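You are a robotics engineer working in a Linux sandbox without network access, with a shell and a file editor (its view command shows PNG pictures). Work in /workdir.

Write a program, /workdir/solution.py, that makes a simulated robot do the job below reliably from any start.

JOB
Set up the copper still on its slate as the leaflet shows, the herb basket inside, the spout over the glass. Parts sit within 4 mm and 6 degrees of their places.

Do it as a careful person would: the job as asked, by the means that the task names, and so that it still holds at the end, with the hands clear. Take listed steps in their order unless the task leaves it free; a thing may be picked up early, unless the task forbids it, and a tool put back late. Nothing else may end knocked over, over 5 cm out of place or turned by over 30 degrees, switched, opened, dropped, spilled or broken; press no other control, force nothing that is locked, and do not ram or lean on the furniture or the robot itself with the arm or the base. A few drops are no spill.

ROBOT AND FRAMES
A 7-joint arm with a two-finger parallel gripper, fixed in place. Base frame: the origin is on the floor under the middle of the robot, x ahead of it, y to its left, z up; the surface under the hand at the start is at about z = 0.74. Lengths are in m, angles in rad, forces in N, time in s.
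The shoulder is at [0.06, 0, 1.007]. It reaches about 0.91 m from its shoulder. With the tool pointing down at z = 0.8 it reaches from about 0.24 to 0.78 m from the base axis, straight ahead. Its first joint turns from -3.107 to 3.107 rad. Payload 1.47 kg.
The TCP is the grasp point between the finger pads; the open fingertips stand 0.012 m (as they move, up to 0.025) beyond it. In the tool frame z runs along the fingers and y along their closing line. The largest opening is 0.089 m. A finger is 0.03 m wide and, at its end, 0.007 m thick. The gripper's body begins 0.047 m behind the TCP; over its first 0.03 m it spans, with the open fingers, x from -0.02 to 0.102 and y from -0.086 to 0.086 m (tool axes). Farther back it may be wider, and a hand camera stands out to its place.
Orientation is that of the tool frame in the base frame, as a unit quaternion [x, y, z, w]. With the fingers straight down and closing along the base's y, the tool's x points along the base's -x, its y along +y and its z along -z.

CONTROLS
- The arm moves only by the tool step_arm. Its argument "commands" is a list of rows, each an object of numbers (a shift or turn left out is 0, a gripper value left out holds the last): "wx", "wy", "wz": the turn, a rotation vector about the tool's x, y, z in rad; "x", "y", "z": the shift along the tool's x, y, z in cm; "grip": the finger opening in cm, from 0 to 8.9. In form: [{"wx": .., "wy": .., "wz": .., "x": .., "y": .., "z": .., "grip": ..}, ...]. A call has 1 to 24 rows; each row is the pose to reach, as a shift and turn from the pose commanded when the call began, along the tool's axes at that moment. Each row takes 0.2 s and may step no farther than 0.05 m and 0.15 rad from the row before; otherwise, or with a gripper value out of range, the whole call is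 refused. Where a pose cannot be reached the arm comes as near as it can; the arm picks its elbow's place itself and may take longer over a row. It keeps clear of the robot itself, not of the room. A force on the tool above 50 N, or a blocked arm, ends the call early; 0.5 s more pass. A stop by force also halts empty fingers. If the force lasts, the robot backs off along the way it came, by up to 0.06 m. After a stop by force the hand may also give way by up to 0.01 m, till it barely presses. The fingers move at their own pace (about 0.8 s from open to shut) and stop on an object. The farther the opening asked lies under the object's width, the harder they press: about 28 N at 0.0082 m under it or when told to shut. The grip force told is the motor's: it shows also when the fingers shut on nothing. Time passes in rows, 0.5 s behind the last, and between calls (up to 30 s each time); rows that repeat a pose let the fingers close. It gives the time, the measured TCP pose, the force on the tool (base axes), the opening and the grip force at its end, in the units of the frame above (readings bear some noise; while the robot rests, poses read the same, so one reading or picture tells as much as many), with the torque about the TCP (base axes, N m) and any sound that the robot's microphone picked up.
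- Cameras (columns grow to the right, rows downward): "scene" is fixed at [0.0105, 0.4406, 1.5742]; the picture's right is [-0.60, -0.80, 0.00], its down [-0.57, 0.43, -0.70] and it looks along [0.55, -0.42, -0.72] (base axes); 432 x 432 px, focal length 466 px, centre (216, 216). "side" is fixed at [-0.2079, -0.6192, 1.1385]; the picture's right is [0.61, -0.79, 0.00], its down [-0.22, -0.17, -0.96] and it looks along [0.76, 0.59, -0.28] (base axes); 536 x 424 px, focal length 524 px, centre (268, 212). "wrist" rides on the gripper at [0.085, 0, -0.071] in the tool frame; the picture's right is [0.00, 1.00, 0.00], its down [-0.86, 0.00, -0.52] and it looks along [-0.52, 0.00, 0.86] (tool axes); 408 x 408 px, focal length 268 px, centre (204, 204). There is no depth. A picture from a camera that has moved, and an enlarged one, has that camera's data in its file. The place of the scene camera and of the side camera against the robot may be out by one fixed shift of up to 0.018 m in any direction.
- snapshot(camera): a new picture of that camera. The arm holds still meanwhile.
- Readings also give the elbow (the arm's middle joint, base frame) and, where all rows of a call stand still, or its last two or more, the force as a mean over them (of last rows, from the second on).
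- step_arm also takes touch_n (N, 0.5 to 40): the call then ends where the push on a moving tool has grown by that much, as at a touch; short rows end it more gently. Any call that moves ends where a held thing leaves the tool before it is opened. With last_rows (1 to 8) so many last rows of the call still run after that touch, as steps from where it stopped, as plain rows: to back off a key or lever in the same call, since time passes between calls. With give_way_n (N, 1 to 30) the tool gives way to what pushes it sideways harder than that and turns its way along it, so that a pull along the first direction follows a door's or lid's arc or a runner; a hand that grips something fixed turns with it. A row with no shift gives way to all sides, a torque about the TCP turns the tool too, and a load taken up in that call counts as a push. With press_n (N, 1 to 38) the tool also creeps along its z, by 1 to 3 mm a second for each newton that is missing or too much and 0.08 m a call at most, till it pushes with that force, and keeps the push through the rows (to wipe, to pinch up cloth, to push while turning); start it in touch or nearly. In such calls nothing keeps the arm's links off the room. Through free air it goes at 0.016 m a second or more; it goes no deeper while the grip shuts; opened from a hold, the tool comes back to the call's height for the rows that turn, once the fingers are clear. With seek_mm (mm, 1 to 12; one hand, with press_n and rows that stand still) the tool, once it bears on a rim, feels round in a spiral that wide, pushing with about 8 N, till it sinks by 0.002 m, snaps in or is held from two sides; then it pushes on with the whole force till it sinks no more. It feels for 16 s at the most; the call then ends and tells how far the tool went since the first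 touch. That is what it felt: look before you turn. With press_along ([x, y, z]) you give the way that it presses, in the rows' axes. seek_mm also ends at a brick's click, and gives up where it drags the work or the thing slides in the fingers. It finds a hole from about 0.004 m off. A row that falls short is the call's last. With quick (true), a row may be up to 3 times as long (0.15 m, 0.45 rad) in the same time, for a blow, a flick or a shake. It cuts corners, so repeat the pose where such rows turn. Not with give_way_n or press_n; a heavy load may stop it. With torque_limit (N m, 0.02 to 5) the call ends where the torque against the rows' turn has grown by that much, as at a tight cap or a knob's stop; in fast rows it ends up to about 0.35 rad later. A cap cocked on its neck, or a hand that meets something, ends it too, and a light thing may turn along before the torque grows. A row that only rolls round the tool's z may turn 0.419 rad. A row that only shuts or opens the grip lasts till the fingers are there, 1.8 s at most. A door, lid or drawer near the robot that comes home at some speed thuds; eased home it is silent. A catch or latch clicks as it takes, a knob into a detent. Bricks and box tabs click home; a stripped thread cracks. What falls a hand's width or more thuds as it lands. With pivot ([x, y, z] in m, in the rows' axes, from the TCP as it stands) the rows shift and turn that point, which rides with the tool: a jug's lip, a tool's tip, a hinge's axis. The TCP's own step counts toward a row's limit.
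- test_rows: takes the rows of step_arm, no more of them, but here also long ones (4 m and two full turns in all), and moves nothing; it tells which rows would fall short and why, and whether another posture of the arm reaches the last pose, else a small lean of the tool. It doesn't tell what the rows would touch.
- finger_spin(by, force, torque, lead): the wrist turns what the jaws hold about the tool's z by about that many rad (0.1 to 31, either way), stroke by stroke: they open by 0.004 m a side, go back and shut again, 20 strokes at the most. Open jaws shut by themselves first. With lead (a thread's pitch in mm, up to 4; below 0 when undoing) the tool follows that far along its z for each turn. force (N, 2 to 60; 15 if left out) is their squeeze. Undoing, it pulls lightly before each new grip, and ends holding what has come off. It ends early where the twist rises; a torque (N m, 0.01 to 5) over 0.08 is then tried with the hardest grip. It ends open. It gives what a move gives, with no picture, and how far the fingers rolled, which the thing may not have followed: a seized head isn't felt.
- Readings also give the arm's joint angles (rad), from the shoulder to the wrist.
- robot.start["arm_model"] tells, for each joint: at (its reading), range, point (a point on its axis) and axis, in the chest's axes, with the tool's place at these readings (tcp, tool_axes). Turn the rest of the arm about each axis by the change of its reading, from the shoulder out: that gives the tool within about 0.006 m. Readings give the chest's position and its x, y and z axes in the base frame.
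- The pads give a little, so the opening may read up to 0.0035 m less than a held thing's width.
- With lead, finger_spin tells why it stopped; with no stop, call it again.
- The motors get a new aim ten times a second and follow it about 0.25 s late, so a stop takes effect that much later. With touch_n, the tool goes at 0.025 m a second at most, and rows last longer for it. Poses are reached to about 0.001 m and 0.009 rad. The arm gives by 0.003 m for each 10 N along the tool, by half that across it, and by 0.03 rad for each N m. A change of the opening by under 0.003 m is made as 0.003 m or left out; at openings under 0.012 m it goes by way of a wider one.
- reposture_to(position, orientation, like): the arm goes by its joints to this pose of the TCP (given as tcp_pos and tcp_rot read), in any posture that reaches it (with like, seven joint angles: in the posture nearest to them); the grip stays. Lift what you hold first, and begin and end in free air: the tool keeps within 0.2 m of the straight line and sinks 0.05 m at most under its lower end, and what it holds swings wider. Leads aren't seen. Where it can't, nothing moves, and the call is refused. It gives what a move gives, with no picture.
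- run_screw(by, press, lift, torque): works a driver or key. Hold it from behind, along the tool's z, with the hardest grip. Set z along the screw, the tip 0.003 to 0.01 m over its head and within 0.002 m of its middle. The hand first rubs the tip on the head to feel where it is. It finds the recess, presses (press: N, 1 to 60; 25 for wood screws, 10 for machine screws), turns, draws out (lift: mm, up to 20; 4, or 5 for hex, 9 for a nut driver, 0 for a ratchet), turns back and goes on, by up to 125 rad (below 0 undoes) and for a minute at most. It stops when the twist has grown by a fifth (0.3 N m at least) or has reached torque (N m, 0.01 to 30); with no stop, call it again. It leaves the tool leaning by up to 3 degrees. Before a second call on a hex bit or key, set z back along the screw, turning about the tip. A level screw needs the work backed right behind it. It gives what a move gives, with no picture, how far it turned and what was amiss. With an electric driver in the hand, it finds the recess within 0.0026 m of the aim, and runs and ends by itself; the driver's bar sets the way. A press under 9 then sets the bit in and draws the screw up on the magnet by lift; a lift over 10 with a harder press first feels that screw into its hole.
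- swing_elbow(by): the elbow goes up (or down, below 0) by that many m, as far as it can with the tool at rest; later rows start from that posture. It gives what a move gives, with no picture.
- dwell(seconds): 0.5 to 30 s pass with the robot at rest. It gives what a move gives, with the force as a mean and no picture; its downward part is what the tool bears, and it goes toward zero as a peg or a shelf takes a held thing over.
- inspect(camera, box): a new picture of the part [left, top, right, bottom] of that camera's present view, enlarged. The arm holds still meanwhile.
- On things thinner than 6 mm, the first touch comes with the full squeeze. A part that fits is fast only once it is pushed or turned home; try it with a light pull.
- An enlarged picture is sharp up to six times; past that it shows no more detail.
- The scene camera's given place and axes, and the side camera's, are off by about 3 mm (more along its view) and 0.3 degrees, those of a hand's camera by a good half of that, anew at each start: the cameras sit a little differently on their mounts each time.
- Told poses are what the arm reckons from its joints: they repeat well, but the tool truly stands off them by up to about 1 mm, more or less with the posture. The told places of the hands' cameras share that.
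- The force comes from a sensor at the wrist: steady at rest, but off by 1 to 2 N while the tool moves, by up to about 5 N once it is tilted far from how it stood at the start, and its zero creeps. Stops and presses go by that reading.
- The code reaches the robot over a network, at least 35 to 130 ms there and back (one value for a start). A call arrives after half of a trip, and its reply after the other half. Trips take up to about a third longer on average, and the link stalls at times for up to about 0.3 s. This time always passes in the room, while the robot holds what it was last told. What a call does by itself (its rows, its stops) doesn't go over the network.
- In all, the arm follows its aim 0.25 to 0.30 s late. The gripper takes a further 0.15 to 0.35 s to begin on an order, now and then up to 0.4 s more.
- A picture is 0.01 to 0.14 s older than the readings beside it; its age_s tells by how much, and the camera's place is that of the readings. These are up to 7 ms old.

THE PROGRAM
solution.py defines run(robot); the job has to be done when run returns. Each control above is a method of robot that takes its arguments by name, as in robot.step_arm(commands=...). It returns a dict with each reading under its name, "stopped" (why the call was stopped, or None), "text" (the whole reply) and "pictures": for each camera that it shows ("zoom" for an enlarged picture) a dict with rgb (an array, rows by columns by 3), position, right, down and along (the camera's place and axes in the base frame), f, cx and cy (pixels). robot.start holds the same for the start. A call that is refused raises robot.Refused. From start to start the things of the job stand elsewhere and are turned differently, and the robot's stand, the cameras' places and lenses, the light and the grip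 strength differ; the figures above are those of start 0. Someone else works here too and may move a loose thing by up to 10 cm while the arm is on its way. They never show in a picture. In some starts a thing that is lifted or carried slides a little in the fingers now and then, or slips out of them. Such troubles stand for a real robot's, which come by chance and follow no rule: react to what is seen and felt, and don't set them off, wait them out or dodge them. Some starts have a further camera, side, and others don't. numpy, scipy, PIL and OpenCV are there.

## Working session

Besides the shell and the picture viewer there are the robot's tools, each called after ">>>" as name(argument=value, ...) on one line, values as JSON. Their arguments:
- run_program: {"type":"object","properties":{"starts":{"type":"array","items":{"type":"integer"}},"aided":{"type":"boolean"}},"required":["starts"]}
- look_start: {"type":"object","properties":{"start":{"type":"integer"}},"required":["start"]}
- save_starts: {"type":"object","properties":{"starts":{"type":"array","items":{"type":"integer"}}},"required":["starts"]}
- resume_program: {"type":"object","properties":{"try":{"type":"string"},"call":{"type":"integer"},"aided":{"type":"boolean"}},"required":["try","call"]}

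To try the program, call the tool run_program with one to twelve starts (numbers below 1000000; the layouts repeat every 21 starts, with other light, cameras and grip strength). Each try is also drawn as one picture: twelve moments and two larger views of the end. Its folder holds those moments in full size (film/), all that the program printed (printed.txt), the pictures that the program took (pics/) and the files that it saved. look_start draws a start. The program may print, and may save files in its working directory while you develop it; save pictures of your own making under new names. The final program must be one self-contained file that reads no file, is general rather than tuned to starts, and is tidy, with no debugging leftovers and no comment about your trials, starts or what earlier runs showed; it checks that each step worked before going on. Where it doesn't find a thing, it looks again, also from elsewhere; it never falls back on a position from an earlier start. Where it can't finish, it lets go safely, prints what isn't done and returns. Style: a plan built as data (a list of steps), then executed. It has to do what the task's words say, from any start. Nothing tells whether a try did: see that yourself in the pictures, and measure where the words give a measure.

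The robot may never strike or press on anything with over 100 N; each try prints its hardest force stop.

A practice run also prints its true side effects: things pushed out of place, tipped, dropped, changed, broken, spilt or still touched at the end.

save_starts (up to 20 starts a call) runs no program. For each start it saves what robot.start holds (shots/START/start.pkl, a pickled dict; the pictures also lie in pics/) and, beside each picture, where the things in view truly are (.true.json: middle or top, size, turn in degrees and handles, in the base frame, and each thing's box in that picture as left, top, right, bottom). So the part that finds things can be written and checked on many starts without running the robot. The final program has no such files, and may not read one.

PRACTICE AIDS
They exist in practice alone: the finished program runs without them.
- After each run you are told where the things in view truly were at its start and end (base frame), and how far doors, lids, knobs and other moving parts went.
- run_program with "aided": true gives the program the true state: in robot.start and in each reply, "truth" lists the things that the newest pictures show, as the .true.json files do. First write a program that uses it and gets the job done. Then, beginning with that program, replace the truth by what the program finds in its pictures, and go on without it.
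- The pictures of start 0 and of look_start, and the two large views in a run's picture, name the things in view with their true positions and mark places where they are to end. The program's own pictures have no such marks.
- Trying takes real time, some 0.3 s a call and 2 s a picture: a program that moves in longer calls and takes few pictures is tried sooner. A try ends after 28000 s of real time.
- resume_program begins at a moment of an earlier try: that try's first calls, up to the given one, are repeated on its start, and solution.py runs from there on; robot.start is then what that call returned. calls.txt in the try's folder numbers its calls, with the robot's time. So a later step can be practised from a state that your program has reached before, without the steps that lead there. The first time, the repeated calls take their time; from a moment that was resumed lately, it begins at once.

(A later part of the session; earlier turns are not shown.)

View /workdir/pics/m.png

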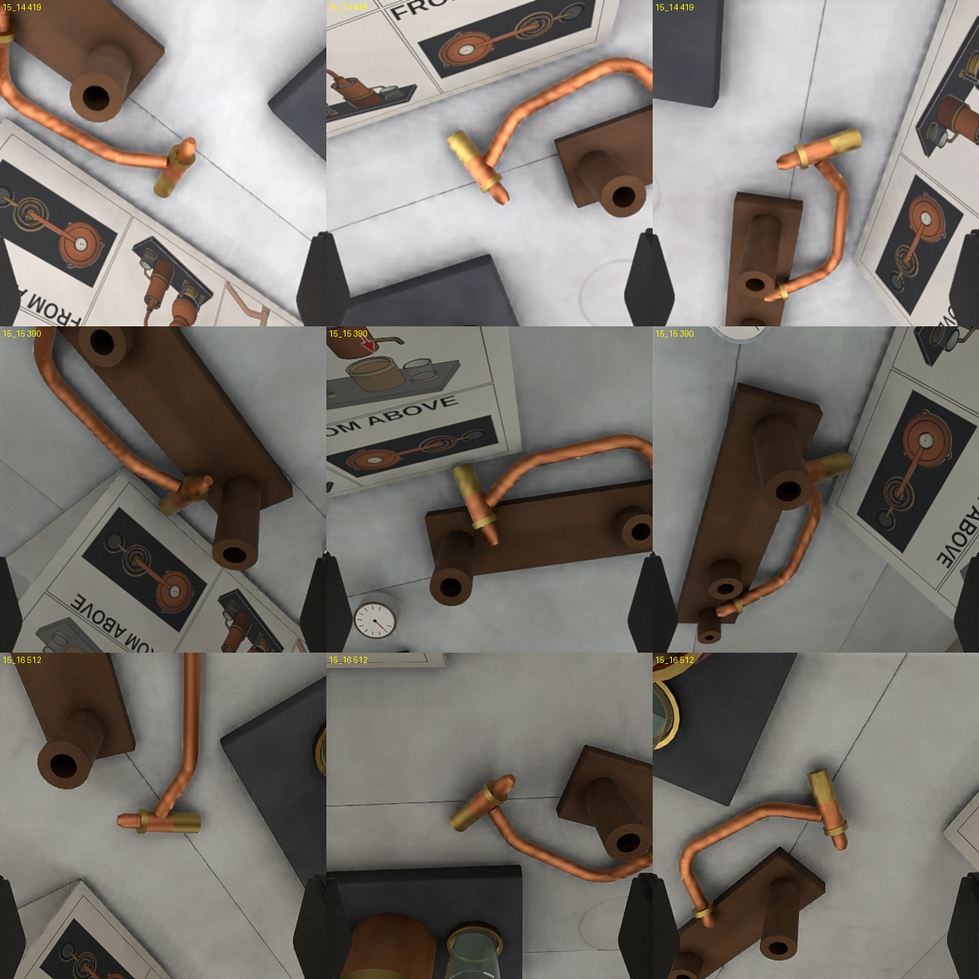

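```bash
cd /workdir/src && ls && wc -l m*.py && cat m1*.py m2*.py
```

```text
brief.py
build.py
dbg.py
ed.py
h_drop.py
m1.py
m2.py
m3.py
m4.py
m5.py
m6.py
m7.py
t_cal.py
t_cal2.py
t_case.py
t_depth.py
t_find.py
t_g1.py
t_hough.py
t_leaf.py
t_lie.py
t_plan.py
t_prof.py
t_stat.py
t_sv.py
t_txt.py
tail.py
  276 m1.py
  143 m2.py
  140 m3.py
  240 m4.py
  246 m5.py
  190 m6.py
  448 m7.py
 1683 total
"""Sets up the copper still on its slate, in the order of the leaflet.

Every thing on the table is known as a solid model. The hand's camera finds the things by
matching these models, and measures each part and its seat again just before they meet.
Lengths are in metres, apart from the model tables, which are in millimetres.
"""
import functools
import itertools
from dataclasses import dataclass, replace

import cv2
import numpy as np
from scipy.spatial import ConvexHull
from scipy.spatial.transform import Rotation

TABLE = 0.74
MM = 1e-3
DEGREE = np.pi / 180
FULL_TURN = 2 * np.pi
X, Y, Z = np.eye(3)


# ---------------------------------------------------------------- poses

def unit(v):
    return v / (np.linalg.norm(v, axis=-1, keepdims=True) + 1e-12)


def turn(vector):
    return cv2.Rodrigues(np.asarray(vector, float))[0]


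def turn_vector(matrix):
    return Rotation.from_matrix(matrix).as_rotvec()


def wrapped(angle, period=FULL_TURN):
    return (angle + period / 2) % period - period / 2


def pose(position=(0, 0, 0), axes=np.eye(3)):
    T = np.eye(4)
    T[:3, :3], T[:3, 3] = axes, position
    return T


def inverse(T):
    return pose(-T[:3, :3].T @ T[:3, 3], T[:3, :3].T)


def carry(T, points):
    return points @ T[:3, :3].T + T[:3, 3]


def shifted(T, shift):
    return pose(T[:3, 3] + shift, T[:3, :3])


def nudged(T, twist, pivot):
    """T turned by twist[3:] about the pivot and shifted by twist[:3]."""
    R = turn(twist[3:])
    return pose(pivot + twist[:3] + R @ (T[:3, 3] - pivot), R @ T[:3, :3])


def heading(T):
    return np.arctan2(T[1, 0] - T[0, 1], T[0, 0] + T[1, 1])


def lean(T):
    return np.arccos(np.clip(T[2, 2], -1, 1))


def upright(position, yaw=0.0):
    return pose(position, turn(Z * yaw))


def circle(count):
    angles = (np.arange(count) + 0.5) * FULL_TURN / count
    return np.c_[np.cos(angles), np.sin(angles), np.zeros(count)]


def between(a, b, spacing):
    """Evenly spread points on the line from a to b."""
    count = max(1, round(np.linalg.norm(b - a) / spacing))
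    return a + ((np.arange(count) + 0.5) / count)[:, None] * (b - a)


# ---------------------------------------------------------------- solids
# A solid gives its signed distance from points, its skin (points and normals)
# and the edges that an eye sees on it (points and directions).

class Turned:
    """A solid of revolution; its outline (r, z) runs out along the bottom, up, and back in."""
    CELL = 0.25 * MM
    RIM = 12 * MM

    def __init__(self, colour, outline, at=(0, 0)):
        self.colour = colour
        self.at = np.array([*at, 0]) * MM
        self.corners = np.array(outline, float) * MM
        self.ends = np.roll(self.corners, -1, axis=0)
        self.normals = unit(self.ends - self.corners)[:, ::-1] * [1, -1]
        self.on_axis = (self.corners[:, 0] == 0) & (self.ends[:, 0] == 0)
        lengths = np.linalg.norm(self.ends - self.corners, axis=1)
        rounded = np.minimum(lengths, np.roll(lengths, 1)) > 4.5 * MM
        bends = (self.normals * np.roll(self.normals, 1, axis=0)).sum(1)
        self.sharp = bends < np.where(rounded, 0.7, 0.93)
        self.table = None

    def tabulate(self):
        self.low = np.array([0, self.corners[:, 1].min() - self.RIM])
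        shape = ((self.corners.max(0) + self.RIM - self.low) / self.CELL).astype(int) + 1
        cells = np.indices(shape).transpose(1, 2, 0) * self.CELL + self.low
        gap, inside = np.full(shape, np.inf), np.zeros(shape, bool)
        for a, b in zip(self.corners[~self.on_axis], self.ends[~self.on_axis]):
            share = np.clip((cells - a) @ (b - a) / ((b - a) @ (b - a)), 0, 1)
            gap = np.minimum(gap, np.linalg.norm(cells - a - share[..., None] * (b - a), axis=-1))
            if a[1] != b[1]:
                r = a[0] + (cells[..., 1] - a[1]) * (b[0] - a[0]) / (b[1] - a[1])
                inside ^= ((a[1] > cells[..., 1]) != (b[1] > cells[..., 1])) & (cells[..., 0] < r)
        self.table = np.where(inside, -gap, gap)

    def distance(self, points):
        if self.table is None:
            self.tabulate()
        i = np.hypot(points[..., 0] - self.at[0], points[..., 1] - self.at[1]) / self.CELL
        j = (points[..., 2] - self.low[1]) / self.CELL
        ii, jj = np.minimum(i, self.table.shape[0] - 1), np.clip(j, 0, self.table.shape[1] - 1)
        inner = self.table[(ii + 0.5).astype(int), (jj + 0.5).astype(int)]
        beyond = np.hypot(i - ii, j - jj) * self.CELL
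        return np.where(beyond > 0, np.maximum(np.hypot(inner, beyond), beyond + self.RIM), inner)

    def skin(self, spacing):
        for a, b, n in zip(*(v[~self.on_axis] for v in (self.corners, self.ends, self.normals))):
            for r, z in between(a, b, spacing):
                ring = circle(max(4, round(FULL_TURN * r / spacing)))
                yield self.at + ring * r + Z * z, ring * n[0] + Z * n[1]

    def edges(self, eye, spacing):
        eye = eye - self.at
        for k, (r, z) in enumerate(self.corners):
            if r == 0:
                continue
            ring = circle(max(12, round(FULL_TURN * r / spacing)))
            sight = eye - (ring * r + Z * z)
            before, after = (((ring * n[0] + Z * n[1]) * sight).sum(1) > 0
                             for n in (self.normals[k - 1], self.normals[k]))
            ring = ring[before | after if self.sharp[k] else before != after]
            yield self.at + ring * r + Z * z, np.cross(Z, ring)
        for a, b, n in zip(self.corners, self.ends, self.normals):
            cosine = (n[0] * a[0] + n[1] * (a[1] - eye[2])) / (n[0] * np.hypot(*eye[:2]) + 1e-12)
            if abs(cosine) < 1 and a[0] > 0:
                for side in (-1, 1):
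                    angle = np.arctan2(eye[1], eye[0]) + side * np.arccos(cosine)
                    plane = np.array([[np.cos(angle), np.sin(angle), 0], Z])
                    points = between(a, b, spacing) @ plane
                    yield self.at + points, np.tile(unit(b - a) @ plane, (len(points), 1))


class Tube:
    """A round tube along a path of points (x, z) in the plane y = 0."""

    def __init__(self, colour, radius, path):
        self.colour, self.radius = colour, radius * MM
        points = np.insert(np.array(path, float), 1, 0, axis=1) * MM
        self.runs = list(zip(points, points[1:]))

    def distance(self, points):
        gap = np.inf
        for a, b in self.runs:
            share = np.clip((points - a) @ (b - a) / ((b - a) @ (b - a)), 0, 1)
            gap = np.minimum(gap, np.linalg.norm(points - a - share[..., None] * (b - a), axis=-1))
        return gap - self.radius

    def skin(self, spacing):
        for a, b in self.runs:
            ring = circle(8)[:, :2] @ np.array([Y, np.cross(unit(b - a), Y)])
            for middle in between(a, b, spacing):
                yield middle + ring * self.radius, ring

    def edges(self, eye, spacing):
        for a, b in self.runs:
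            middles = between(a, b, spacing)
            across = unit(np.cross(b - a, eye - middles)) * self.radius
            for side in (-1, 1):
                yield middles + side * across, np.tile(unit(b - a), (len(middles), 1))


class Block:
    """A box between two corners, in a frame of its own if one is given."""

    def __init__(self, colour, low, high, frame=np.eye(4)):
        self.colour = colour
        self.half = (np.array(high) - low) * MM / 2
        self.frame = frame @ pose((np.array(high) + low) * MM / 2)

    def distance(self, points):
        over = abs((points - self.frame[:3, 3]) @ self.frame[:3, :3]) - self.half
        return np.linalg.norm(np.maximum(over, 0), axis=-1) + np.minimum(over.max(-1), 0)

    def skin(self, spacing):
        for axis, side in itertools.product(range(3), (-1, 1)):
            spans = [np.linspace(-h, h, int(np.ceil(2 * h / spacing)) + 1) for h in self.half]
            spans[axis] = [side * self.half[axis]]
            points = np.stack(np.meshgrid(*spans), -1).reshape(-1, 3)
            yield carry(self.frame, points), np.tile(side * self.frame[:3, axis], (len(points), 1))

    def edges(self, eye, spacing):
        eye = carry(inverse(self.frame), eye)
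        for axis, sides in itertools.product(range(3), itertools.product((-1, 1), repeat=2)):
            signs = np.insert(sides, axis, 0)
            if (signs * eye > self.half).any():
                reach = np.eye(3)[axis] * self.half
                points = between(signs * self.half - reach, signs * self.half + reach, spacing)
                yield carry(self.frame, points), np.tile(self.frame[:3, axis], (len(points), 1))


class Shape:
    """A rigid thing made of solids, its body first; those not turned about its z axis are its marks.

    It looks the same after a turn about z by its period (0: by any turn)."""

    def __init__(self, solids, period=0.0, spacing=3 * MM):
        self.solids, self.period = solids, period
        self.marks = [solid for solid in solids if not isinstance(solid, Turned) or solid.at.any()]
        self.round = solids[0] not in self.marks
        self.clarity = 0.75 if solids[0].colour == 'glass' else 1.0  # how much of its edges can show
        patches = [(p, n, [s.colour] * len(p)) for s in solids for p, n in s.skin(spacing)]
        points, normals, colours = (np.concatenate(column) for column in zip(*patches))
        outside = self.distance(points + normals * 0.4 * MM) > 0
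        self.points, self.normals, self.colours = points[outside], normals[outside], colours[outside]
        self.low, self.high = points.min(0), points.max(0)
        self.middle = (self.low + self.high) / 2
        if self.round:
            self.middle[:2] = 0
        self.radius = np.linalg.norm(points - self.middle, axis=1).max()

    def distance(self, points):
        return np.min([solid.distance(points) for solid in self.solids], axis=0)

    @functools.cache
    def rests(self):
        """The poses in which the shape can stand or lie on the table, upright first."""
        planes, centre = ConvexHull(self.points).equations, self.points.mean(0)
        found = [upright(Z * TABLE)]
        for *down, offset in planes[np.argsort(-planes @ np.r_[centre, 1])]:
            foot = centre - np.multiply(down, centre @ down + offset)
            T = pose(Z * (TABLE - offset), Rotation.align_vectors([-Z], [down])[0].as_matrix())
            known = any(abs(lean(T) - lean(U)) < 0.2 and (self.round or T[2, :3] @ U[2, :3] > 0.9) for U in found)
            if not known and (planes @ np.r_[foot, 1]).max() < 0.2 * MM:
                found.append(T)
        return found

    def hides(self, points, eye):
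        """Which of the points this shape hides from the eye (both in the shape's frame)."""
        rays = unit(eye - points)
        nearest = ((self.middle - points) * rays).sum(1)
        miss = np.linalg.norm(points + rays * nearest[:, None] - self.middle, axis=1)
        half = np.sqrt(np.maximum(self.radius ** 2 - miss ** 2, 0))
        reach = np.maximum(nearest - half, 0.8 * MM)
        end = np.minimum(nearest + half, np.linalg.norm(eye - points, axis=1))
        hidden, live = np.zeros(len(points), bool), np.flatnonzero(reach < end)
        while len(live):
            gap = self.distance(points[live] + rays[live] * reach[live, None])
            hidden[live] = gap < -0.25 * MM
            reach[live] += np.maximum(gap, 1.2 * MM)
            live = live[~hidden[live] & (reach[live] < end[live])]
        return hidden

    def edges(self, eye, spacing, marks_only=False):
        """Points and directions of the edges that show from the eye."""
        solids = self.marks if marks_only else self.solids
        found = [edge for solid in solids for edge in solid.edges(eye, spacing)]
        points, directions = (np.concatenate(column) for column in zip(*found))
        shown = ~self.hides(points, eye)
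        return points[shown], directions[shown]
from m1 import *
# ---------------------------------------------------------------- the still and what stands by it

def rod(colour, radius, low, high, at=(0, 0)):
    return Turned(colour, [(0, low), (radius, low), (radius, high), (0, high)], at)


def peg(colour, radius, low, high, at=(0, 0)):
    """A rod with a tapered foot."""
    return Turned(colour, [(0, low), (radius - 1.6, low), (radius, low + 3.7), (radius, high), (0, high)], at)


def collar(colour, radius, bore, low, high, at=(0, 0)):
    """A ring with a chamfered mouth."""
    return Turned(colour, [(bore, low), (radius, low), (radius, high), (bore + 1.3, high),
                           (bore, high - 1.6)], at)


def panel(colour, left, bottom, right, top):
    """A rectangle printed on the leaflet."""
    return Block(colour, (left, -0.1, bottom), (right, 0, top), SHEET)


SHEET = pose((0, -92 * MM, 4 * MM), turn(X * -29 * DEGREE))
LEGS = 45.5 * np.array([(0, 1), (-0.866, -0.5), (0.866, -0.5)])

SHAPES = {
    'slate': Shape([
        Block('slate', (-144, -64.3, 0), (144, 64.3, 18)),
        collar('brass', 24.45, 20.65, 18, 24, (-80, 0)),
        collar('brass', 22.45, 18.6, 18, 24, (106, 0)),
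        *[collar('brass', 8, 4.05, 18, 29, leg + (-80, 0)) for leg in LEGS],
        rod('copper', 34, 18, 68, (40, 0)),
        collar('brass', 34, 28.75, 68, 77, (40, 0))], FULL_TURN, 5 * MM),
    'holder': Shape([
        Block('wood', (-19.7, -24.7, 0), (189.8, 24.7, 11.7)),
        collar('wood', 11.8, 5.6, 11.7, 67),
        collar('wood', 11.8, 5.6, 11.7, 30, (120, 0)),
        collar('wood', 7.9, 3.2, 11.7, 33, (170, 0))], FULL_TURN, 5 * MM),
    'leaflet': Shape([
        Block('paper', (-210, 0, 0), (210, 4, 297), SHEET),
        panel('paper', -202, 6, 202, 94), panel('paper', -202, 181, 202, 268),
        panel('paper', -101, 6, 0, 268), panel('paper', 101, 6, 202, 268),
        panel('slate', 108, 23, 198, 63)], FULL_TURN, 10 * MM),
    'burner': Shape([
        Turned('brass', [(0, 0), (18.4, 0), (19.85, 1.5), (19.85, 20), (7.9, 27), (6, 27), (6, 31), (0, 31)]),
        Turned('pale', [(0, 31), (3, 31), (3.55, 37), (0, 37)])]),
    'glass': Shape([
        Turned('glass', [(0, 0), (16.6, 0), (18.1, 2.3), (19.9, 42.2), (21, 43.2), (20, 44.3), (18.9, 43.2),
                         (16, 6.3), (0, 6.3)])]),
    'trivet': Shape([
        collar('iron', 42.25, 36.8, 42, 56),
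        *[peg('iron', 3.4, 0, 54, leg) for leg in LEGS]], FULL_TURN / 3),
    'boiler': Shape([
        Turned('copper', [(0, 0), (30, 0), (35.3, 4), (35.3, 9), (41.7, 10), (45.8, 19), (46.5, 28), (45.5, 37),
                          (42.1, 45), (34.3, 54), (25, 60), (25, 63), (28.9, 63), (28.9, 66), (25, 66),
                          (24.9, 77), (24.2, 78), (21.3, 78), (21.3, 4), (0, 4)])]),
    'basket': Shape([
        Turned('steel', [(0, 0), (17.6, 0), (20.65, 3), (20.65, 34), (0, 34)]),
        rod('pale', 23.7, 34, 36),
        Turned('herb', [(0, 36), (19.9, 36), (13, 37.7), (0, 37.7)]),
        Turned('pale', [(0, 37.7), (6, 37.7), (6, 52.8), (4.5, 54.8), (0, 54.8)])]),
    'dome': Shape([
        Turned('copper', [(0, 20), (25.8, 20), (25.8, 0), (28.9, 0), (28.9, 14), (33.5, 21), (35.75, 29),
                          (33.5, 37), (24.35, 46), (9.5, 53.5), (9.5, 72), (6.85, 72), (5.55, 70.3),
                          (5.55, 22), (0, 22)])]),
    'pot': Shape([
        Turned('copper', [(0, 0), (26, 0), (27.9, 2), (27.9, 70), (29.1, 71.5), (28, 73), (26.5, 71.5),
                          (0, 71.5)]),
        collar('copper', 9.6, 5.5, 60, 95),
        Tube('brass', 2.5, [(27, 20.9), (56.8, 17.1), (58.8, 14.6), (61.4, 6.5)])], FULL_TURN),
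    'pipe': Shape([
        peg('copper', 4.95, 0, 14, (120, 0)), rod('brass', 8.45, 14, 18, (120, 0)),
        peg('copper', 4.95, 37, 51), rod('brass', 8.45, 51, 55),
        rod('copper', 7, 55, 73), collar('brass', 7, 3, 73, 93),
        Tube('copper', 4.95, [(4, 63.3), (33, 76.1), (39, 77.8), (46, 78), (100, 67.35), (108, 64.4),
                              (114, 60.3), (117.1, 55), (120, 47), (120, 18)])], FULL_TURN),
    'thermometer': Shape([
        Turned('steel', [(0, 0), (1.3, 0), (2.6, 3), (2.6, 17.7), (14.95, 21), (14.95, 31.9), (0, 31.9)]),
        rod('pale', 13, 31, 32),
        Block('red', (1, -0.5, 31), (7.8, 0.5, 32.1), upright((0, 0, 0), 198 * DEGREE))], FULL_TURN),
}


@dataclass(eq=False)
class Thing:
    name: str
    shape: Shape
    pose: np.ndarray

    @property
    def middle(self):
        return carry(self.pose, self.shape.middle)

    @property
    def points(self):
        return carry(self.pose, self.shape.points)

    def moved(self, motion):
        return replace(self, pose=motion @ self.pose)

    def distance(self, points):
        return self.shape.distance(carry(inverse(self.pose), points))

    def hides(self, points, eye):
        back = inverse(self.pose)
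        return self.shape.hides(carry(back, points), carry(back, eye))


# ---------------------------------------------------------------- the hand, in the tool's frame

WIDEST = 0.0889


def fingertip(opening):
    """How far the fingertips stand beyond the TCP."""
    return np.sqrt(0.055 ** 2 - (opening / 2 - 0.009) ** 2) - 0.030


@functools.lru_cache(maxsize=None)
def hand_shape(opening_mm):
    y, z = opening_mm / 2, fingertip(opening_mm * MM) / MM
    finger = [(16, y, y + 7, z - 42, z), (8, y + 7, y + 14, z - 42, z - 8), (15, y + 2, y + 26, z - 58, z - 38),
              (11, y + 2, y + 38, z - 68, z - 48), (7, 20, min(87, y + 51), -90, z - 58)]
    boxes = [((-x, min(side * a, side * b), low), (x, max(side * a, side * b), high))
             for x, a, b, low, high in finger for side in (-1, 1)]
    boxes += [((-24, -52, -100), (30, 52, -46)), ((-45, -52, -250), (45, 52, -100)),
              ((-58, -18, -118), (-24, 18, -80))]
    return Shape([Block('iron', low, high) for low, high in boxes], FULL_TURN, 25 * MM)


CAMERA_SHAPE = Shape([Block('iron', (74, -15, -98), (111, 15, -64)), Block('iron', (35, -6, -127), (80, 6, -85))],
                     FULL_TURN, 25 * MM)


@functools.lru_cache(maxsize=None)
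def hand_corners(opening_mm):
    points = np.r_[hand_shape(opening_mm).points, CAMERA_SHAPE.points]
    return points[ConvexHull(points).vertices]


def hand(tool, opening):
    return Thing('hand', hand_shape(round(opening / MM)), tool)
```

```bash
cd /workdir/src && cat m3*.py m4*.py
```

```text
from m2 import *
# ---------------------------------------------------------------- the arm

SHOULDER = np.array([0.06, 0, 0])
HAND_DOWN = np.diag([1.0, -1, -1])
MOST_TWIST = 160 * DEGREE


class Mishap(Exception):
    """Something went wrong that another go may mend."""


def station(tool):
    """Bearing, radius and height of the tool, its twist against the bearing, and its tilt (x, y)."""
    x, y, z = tool[:3, 3] - SHOULDER
    bearing, axes = np.arctan2(y, x), tool[:3, :3] @ HAND_DOWN
    tilt = turn_vector(turn(-Z * heading(axes)) @ axes)[:2]
    return np.array([bearing, np.hypot(x, y), z, wrapped(heading(axes) - bearing), *tilt])


def tool_at(bearing, radius, height, twist=0.0, tilt_x=0.0, tilt_y=0.0):
    return pose(SHOULDER + [radius * np.cos(bearing), radius * np.sin(bearing), height],
                turn(Z * (bearing + twist)) @ turn([tilt_x, tilt_y, 0]) @ HAND_DOWN)


def apart(a, b):
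    """Distance and angle between two poses."""
    return np.linalg.norm(b[:3, 3] - a[:3, 3]), np.linalg.norm(turn_vector(b[:3, :3] @ a[:3, :3].T))


def line(a, b, pace):
    """Poses on the straight way from a to b."""
    twist = np.r_[b[:3, 3] - a[:3, 3], turn_vector(b[:3, :3] @ a[:3, :3].T)]
    distance, angle = apart(a, b)
    count = int(max(distance / pace, angle / 0.06)) + 1
    return [nudged(a, twist * k / count, a[:3, 3]) for k in range(1, count + 1)]


def arc(a, b, pace):
    """Poses on the way round the shoulder between two stations."""
    change = abs(b - a)
    distance = np.linalg.norm(change[:3] * [max(a[1], b[1]), 1, 1])
    angle = np.hypot(b[0] + b[3] - a[0] - a[3], np.linalg.norm(change[4:]))
    count = int(max(distance / pace, angle / 0.12)) + 1
    return [tool_at(*(a + (b - a) * k / count)) for k in range(1, count + 1)]


def backed(tool, distance):
    return shifted(tool, -tool[:3, 2] * distance)


class Arm:
    """Moves the robot, keeps its latest readings and tells which poses it can take."""

    def __init__(self, robot):
        self.robot = robot
        model, chest = robot.start['arm_model'], np.array(robot.start['chest position'])
        self.model_joints = np.array(model['at'])
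        self.model_pivots = np.array(model['point']) + chest
        self.model_axes = unit(np.array(model['axis']))
        self.model_tool = pose(np.array(model['tcp']) + chest,
                               Rotation.from_matrix(np.array(model['tool_axes']).T).as_matrix())
        self.lowest, self.highest = (np.array(model['range']) + [0.1, -0.1]).T
        self.lowest[3] = 0.68  # keeps the elbow short of straight
        self.note(robot.start)

    def note(self, reply):
        self.tool = pose(reply['tcp_pos'], Rotation.from_quat(reply['tcp_rot']).as_matrix())
        self.joints = np.array(reply['joint angles'])
        self.opening = reply['width']
        self.force = np.array(reply['wrist_force'])
        return reply.get('stopped')

    def forward(self, joints):
        """The tool's pose, and a point and the direction of each joint's axis."""
        motion, pivots, axes = np.eye(4), [], []
        for pivot, axis, angle in zip(self.model_pivots, self.model_axes, joints - self.model_joints):
            pivots.append(carry(motion, pivot))
            axes.append(motion[:3, :3] @ axis)
            R = turn(axis * angle)
            motion = motion @ pose(pivot - R @ pivot, R)
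        return motion @ self.model_tool, np.array(pivots), np.array(axes)

    def solve(self, tool):
        """Joint angles with the elbow up that reach the pose, or None."""
        bearing, _, _, twist, _, _ = station(tool)
        if abs(twist) > MOST_TWIST:
            return None
        joints = np.array([bearing, 0.3, 0, 1.6, 0, 1.3, -twist])
        ease = np.array([1, 1, 0.3, 1, 1, 1, 1])
        misses = [np.inf] * 3
        while True:
            now, pivots, axes = self.forward(joints)
            miss = np.r_[tool[:3, 3] - now[:3, 3], 0.3 * turn_vector(tool[:3, :3] @ now[:3, :3].T)]
            misses.append(np.linalg.norm(miss))
            if misses[-1] < 0.5 * MM:
                return joints
            if misses[-1] > 0.8 * misses[-4]:
                return None
            J = np.vstack([np.cross(axes, now[:3, 3] - pivots).T, 0.3 * axes.T]) * ease
            change = ease * (J.T @ np.linalg.solve(J @ J.T + 1e-4 * np.eye(6), miss))
            joints = np.clip(joints + change * min(1, 0.5 / abs(change).max()), self.lowest, self.highest)

    def follow(self, poses, **options):
        """Goes through the poses; tells why it stopped short, if it did."""
        for first in range(0, len(poses), 24):
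            rows = []
            for target in poses[first:first + 24]:
                step = inverse(self.tool) @ target
                values = np.r_[step[:3, 3] * 100, turn_vector(step[:3, :3])]
                rows.append(dict(zip(('x', 'y', 'z', 'wx', 'wy', 'wz'), values.tolist())))
            stopped = self.note(self.robot.step_arm(commands=rows, **options))
            if stopped:
                return stopped
            if apart(self.tool, target)[0] > 8 * MM:
                return 'the arm fell short of its aim'
        return None

    def move(self, poses, **options):
        stopped = self.follow(poses, **options)
        if stopped:
            raise Mishap(stopped)

    def settle(self, target):
        """Makes up the small miss that a move leaves."""
        for _ in range(3):
            distance, angle = apart(self.tool, target)
            if distance > 0.2 * MM or angle > 0.003:
                self.move(line(self.tool, target, 5 * MM))

    def reposture(self, target):
        self.note(self.robot.reposture_to(
            position=target[:3, 3].tolist(), like=self.solve(target).tolist(),
            orientation=Rotation.from_matrix(target[:3, :3]).as_quat().tolist()))

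    def set_opening(self, opening):
        self.note(self.robot.step_arm(commands=[{'grip': float(np.clip(opening, 0, WIDEST)) * 100}]))

    def rest(self):
        self.note(self.robot.dwell(seconds=0.5))
from m3 import *
# ---------------------------------------------------------------- measuring in pictures

EDGE_CONTRAST = 0.03
EDGE_NOISE = 0.6 * MM
BY_CHANCE = 0.25
BATCH = 100
REACHES = np.array([2.0, 1.3, 0.8, 0.5, 0.5]) * MM

# Log tones against the table's (brightness, red over green, green over blue) and their spreads.
COLOURS = {
    'brass': ((-0.50, 0.13, 0.35), (0.40, 0.07, 0.14)),
    'copper': ((-0.65, 0.37, 0.28), (0.45, 0.13, 0.10)),
    'wood': ((-0.88, 0.21, 0.18), (0.25, 0.07, 0.07)),
    'glass': ((-0.26, -0.08, 0.062), (0.22, 0.04, 0.032)),
    'herb': ((-0.63, -0.09, 0.19), (0.25, 0.05, 0.09)),
    'iron': ((-0.88, 0.0, 0.0), (0.28, 0.035, 0.035)),
    'slate': ((-0.80, -0.01, -0.04), (0.22, 0.04, 0.04)),
    'steel': ((-0.15, 0.0, 0.0), (0.45, 0.04, 0.04)),
    'pale': ((0.05, 0.01, 0.02), (0.40, 0.04, 0.05)),
    'paper': ((-0.10, 0.02, 0.03), (0.25, 0.04, 0.04)),
    'red': ((-0.30, 0.30, 0.02), (0.50, 0.30, 0.10)),
}


def sample(image, pixels):
    pixels = pixels.astype(np.float32)
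    return cv2.remap(image, pixels[..., 0], pixels[..., 1], cv2.INTER_LINEAR)


class View:
    """A picture of the hand's camera, with the things that may stand in its way."""

    def __init__(self, picture, camera, screens):
        self.rgb = np.asarray(picture['rgb'], np.float32)
        self.camera, self.screens = camera, screens
        self.f = picture['f']
        self.centre = np.array([picture['cx'], picture['cy']]) - 0.5
        self.size = np.array(self.rgb.shape[1::-1])
        self.tone = cv2.GaussianBlur(np.log(self.rgb + 25), (0, 0), 0.7)
        self.edge_fields = {}

    @property
    def eye(self):
        return self.camera[:3, 3]

    def project(self, points):
        local = (points - self.eye) @ self.camera[:3, :3]
        return self.centre + self.f * local[..., :2] / np.maximum(local[..., 2:], 1e-3)

    def scale(self, point):
        """Pixels to the metre at the point."""
        return self.f / max((point - self.eye) @ self.camera[:3, 2], 0.02)

    def shows(self, thing, points):
        """Which of a thing's points lie in the picture, hidden by no other thing."""
        pixels = self.project(points)
        shown = ((pixels > 4) & (pixels < self.size - 5)).all(1)
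        for screen in self.screens:
            if screen.name != thing.name and shown.any():
                shown[shown] = ~screen.hides(points[shown], self.eye)
        return shown

    def edges(self, thing, spacing, marks_only=False):
        """The thing's edges as they should show: points, their pixels and the normals there."""
        points, directions = thing.shape.edges(carry(inverse(thing.pose), self.eye), spacing, marks_only)
        points, directions = carry(thing.pose, points), directions @ thing.pose[:3, :3].T
        shown = self.shows(thing, points)
        points, directions = points[shown], directions[shown]
        pixels = self.project(points)
        along = unit(self.project(points + directions * 0.1 * MM) - pixels)
        return points, pixels, along[:, ::-1] * [1, -1]

    def likeness(self, colour, table_tone):
        """How well each pixel suits the colour, from 0 to 1."""
        red, green, blue = np.moveaxis(self.tone - table_tone, -1, 0)
        mean, spread = COLOURS[colour]
        off = (np.dstack([(red + green + blue) / 3, red - green, green - blue]) - mean) / spread
        return np.exp(-0.25 * (off ** 2).sum(-1)).astype(np.float32)

    def edge_field(self, blur):
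        """Edge strength (0 to 1) times the cosine and the sine of twice the edge's direction."""
        blur = round(max(blur, 0.5) * 2) / 2
        if blur not in self.edge_fields:
            gx, gy = (cv2.Sobel(self.tone, cv2.CV_32F, *order, scale=1 / 8) for order in ((1, 0), (0, 1)))
            xx, yy, xy = (gx * gx).sum(-1), (gy * gy).sum(-1), (gx * gy).sum(-1)
            both = np.dstack([xx - yy, 2 * xy]) / (xx + yy + EDGE_CONTRAST ** 2)[..., None]
            both = cv2.GaussianBlur(both, (0, 0), blur) * np.hypot(1, blur / 1.2)
            both /= np.hypot(1, np.linalg.norm(both, axis=-1, keepdims=True))
            self.edge_fields[blur] = both.astype(np.float32)
        return self.edge_fields[blur]

    def edge_offsets(self, pixels, normals, reach):
        """For each pixel, how far along its normal the picture's edge lies, and how clear it is."""
        steps = np.arange(-reach - 1.5, reach + 1.6, 0.5)
        along = normals[:, ::-1] * [1, -1]
        across = pixels[:, None] + steps[None, :, None] * normals[:, None]
        tones = sum(sample(self.tone, across + k * along[:, None]) for k in (-2, -1, 0, 1, 2)) / 5
        slope, steps = np.linalg.norm(tones[:, 2:] - tones[:, :-2], axis=-1), steps[2:-2]
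        left, middle, right = slope[:, :-2], slope[:, 1:-1], slope[:, 2:]
        clear = middle ** 2 / (middle ** 2 + EDGE_CONTRAST ** 2)
        merit = np.where((middle >= left) & (middle > right), clear, 0)
        merit = merit * np.sqrt(middle) * np.exp(-0.5 * (steps / (0.5 * reach)) ** 2)
        best = np.arange(len(pixels)), merit.argmax(1)
        bend = np.maximum(2 * middle[best] - left[best] - right[best], 1e-6)
        offsets = steps[best[1]] + np.clip(0.25 * (right[best] - left[best]) / bend, -0.5, 0.5)
        return offsets, np.where(merit[best] > 0, clear[best], 0)

    def edge_terms(self, thing, pivot, reach):
        """Linear terms of a fit: rows by twist about the pivot, misses (in metres) and weights."""
        scale = self.scale(thing.middle)
        points, pixels, normals = self.edges(thing, np.clip(8 / scale, 1 * MM, 6 * MM))
        if not len(points):
            return np.zeros((0, 6)), np.zeros(0), np.zeros(0)
        reach = max(reach * scale, 2.0)
        offsets, clear = self.edge_offsets(pixels, normals, reach)
        moves = [self.project(points + axis * 1e-5) - pixels for axis in (X, Y, Z)]
        pull = np.stack([(move * normals).sum(1) for move in moves], 1) / (1e-5 * scale)
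        weights = clear * np.maximum(1 - (offsets / reach) ** 2, 0) ** 2
        return np.c_[pull, np.cross(points - pivot, pull)], offsets / scale, weights


# A twist is a shift and a turn (six numbers); a motion is the matrix that moves a pose by it.

def shift_by(vector):
    return np.r_[vector, 0, 0, 0]


def turn_by(vector):
    return np.r_[0, 0, 0, vector]


def motion_of(twist, pivot):
    return nudged(np.eye(4), twist, pivot)


def twist_grid(*ranges):
    """All sums of the given twists: each range is (twist, how many times either way)."""
    counts = np.array(list(itertools.product(*(range(-n, n + 1) for _, n in ranges))), float)
    return counts @ np.array([twist for twist, _ in ranges])


def doubled(normals):
    return np.c_[normals[:, 0] ** 2 - normals[:, 1] ** 2, 2 * normals[:, 0] * normals[:, 1]]


def agreement(things, views, twists, pivot, grain, by_chance=BY_CHANCE):
    """For each twist, how well it lays the things' edges on those of the views."""
    turns = Rotation.from_rotvec(twists[:, 3:]).as_matrix()
    total = -1e-3 * np.linalg.norm(twists, axis=1)
    for view, thing in itertools.product(views, things):
        points, _, normals = view.edges(thing, min(thing.shape.radius / 12, 4 * grain))
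        field = view.edge_field(0.6 * grain * view.scale(pivot))
        for first in range(0, len(twists) if len(points) else 0, BATCH):
            some = slice(first, first + BATCH)
            moved = (points - pivot) @ turns[some].transpose(0, 2, 1) + (pivot + twists[some, None, :3])
            seen = sample(field, view.project(moved))
            total[some] += (seen * doubled(normals)).sum((1, 2)) - by_chance * len(points)
    return total


def search(things, views, twists, pivot, grain):
    """The motion of the twist that agrees best with the views."""
    return motion_of(twists[agreement(things, views, twists, pivot, grain).argmax()], pivot)


def best_spin(thing, views):
    """The motion about its own axis that best explains the legs, spout or needle of a round thing."""
    shape = thing.shape
    if not (shape.round and shape.period):
        return np.eye(4)
    angles = wrapped(np.arange(0, shape.period, 4 * DEGREE), shape.period)
    motions = [motion_of(turn_by(thing.pose[:3, 2] * angle), thing.pose[:3, 3]) for angle in angles]
    total = -1e-3 * abs(angles)
    for view, (k, motion) in itertools.product(views, enumerate(motions)):
        scale = view.scale(thing.middle)
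        _, pixels, normals = view.edges(thing.moved(motion), 4 / scale, marks_only=True)
        if len(pixels):
            seen = sample(view.edge_field(0.02 * shape.radius * scale), pixels[None])[0]
            total[k] += ((seen * doubled(normals)).sum(1) - BY_CHANCE).sum()
    return motions[total.argmax()]


def least_squares(rows, misses, weights, amounts):
    """Improves the amounts, each of which is likely to lie within 1 of zero."""
    weighted = rows.T * weights / EDGE_NOISE ** 2
    return amounts + np.linalg.solve(weighted @ rows + np.eye(len(amounts)), weighted @ misses - amounts)


def refine(things, views, freedom, pivot, start=np.eye(4)):
    """Fits the things as one body. freedom lists twists, each as large as that error is likely.

    Gives their motion and the share of their edges that the pictures confirm."""
    freedom, amounts, motion = np.array(freedom), np.zeros(len(freedom)), start
    pivot = carry(start, pivot)
    for reach in REACHES:
        terms = [view.edge_terms(thing.moved(motion), pivot, reach) for view in views for thing in things]
        rows, misses, weights = (np.concatenate(column) for column in zip(*terms))
        if len(weights) < 15:
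            return start, 0.0
        amounts = least_squares(rows @ freedom.T, misses, weights, amounts)
        motion = motion_of(amounts @ freedom, pivot) @ start
    return motion, weights.mean() / things[0].shape.clarity


def on_table(shift, angle):
    """The freedom of something that stands on a level surface."""
    return [shift_by(X * shift), shift_by(Y * shift), turn_by(Z * angle)]


def any_way(shift, angle):
    return [shift_by(axis * shift) for axis in (X, Y, Z)] + [turn_by(axis * angle) for axis in (X, Y, Z)]


def sighted(thing, view):
    """The thing as it seems to stand to a camera that may sit amiss, and the share of its edges seen."""
    pivot, ray = thing.middle, unit(thing.middle - view.eye)
    twists = twist_grid((shift_by(X * MM), 7), (shift_by(Y * MM), 7), (shift_by(ray * 2 * MM), 5),
                        (turn_by(Z * 0.5 * DEGREE), 2))
    motion = search([thing], [view], twists, pivot, MM)
    for _ in range(2):
        motion, share = refine([thing], [view], any_way(3 * MM, 0.3 * DEGREE), pivot, motion)
    return thing.moved(motion), share


def calibrate(first, sightings):
    """Finds a standing thing's pose and the camera's error on its mount, from views of several sides.

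    Each sighting is a view and the thing as it seems to stand in that view."""
    own, spread = np.array(on_table(10 * MM, 2 * DEGREE)), np.r_[2 * MM, 2 * MM, 5 * MM, [0.2 * DEGREE] * 3]
    terms = []
    for view, thing in sightings:
        rows, misses, weights = view.edge_terms(thing, view.eye, 0)
        motion, axes = thing.pose @ inverse(first.pose), view.camera[:3, :3]
        misses += rows @ np.r_[carry(motion, view.eye) - view.eye, turn_vector(motion[:3, :3])]
        by_mount = -np.c_[rows[:, :3] @ axes, rows[:, 3:] @ axes] * spread
        rows[:, 3:] += np.cross(view.eye - first.middle, rows[:, :3])
        terms.append((np.c_[rows @ own.T, by_mount], misses, weights * 0.05))  # a view errs as a whole
    amounts = least_squares(*(np.concatenate(column) for column in zip(*terms)), np.zeros(9))
    return motion_of(amounts[:3] @ own, first.middle) @ first.pose, motion_of(amounts[3:] * spread, np.zeros(3))
```

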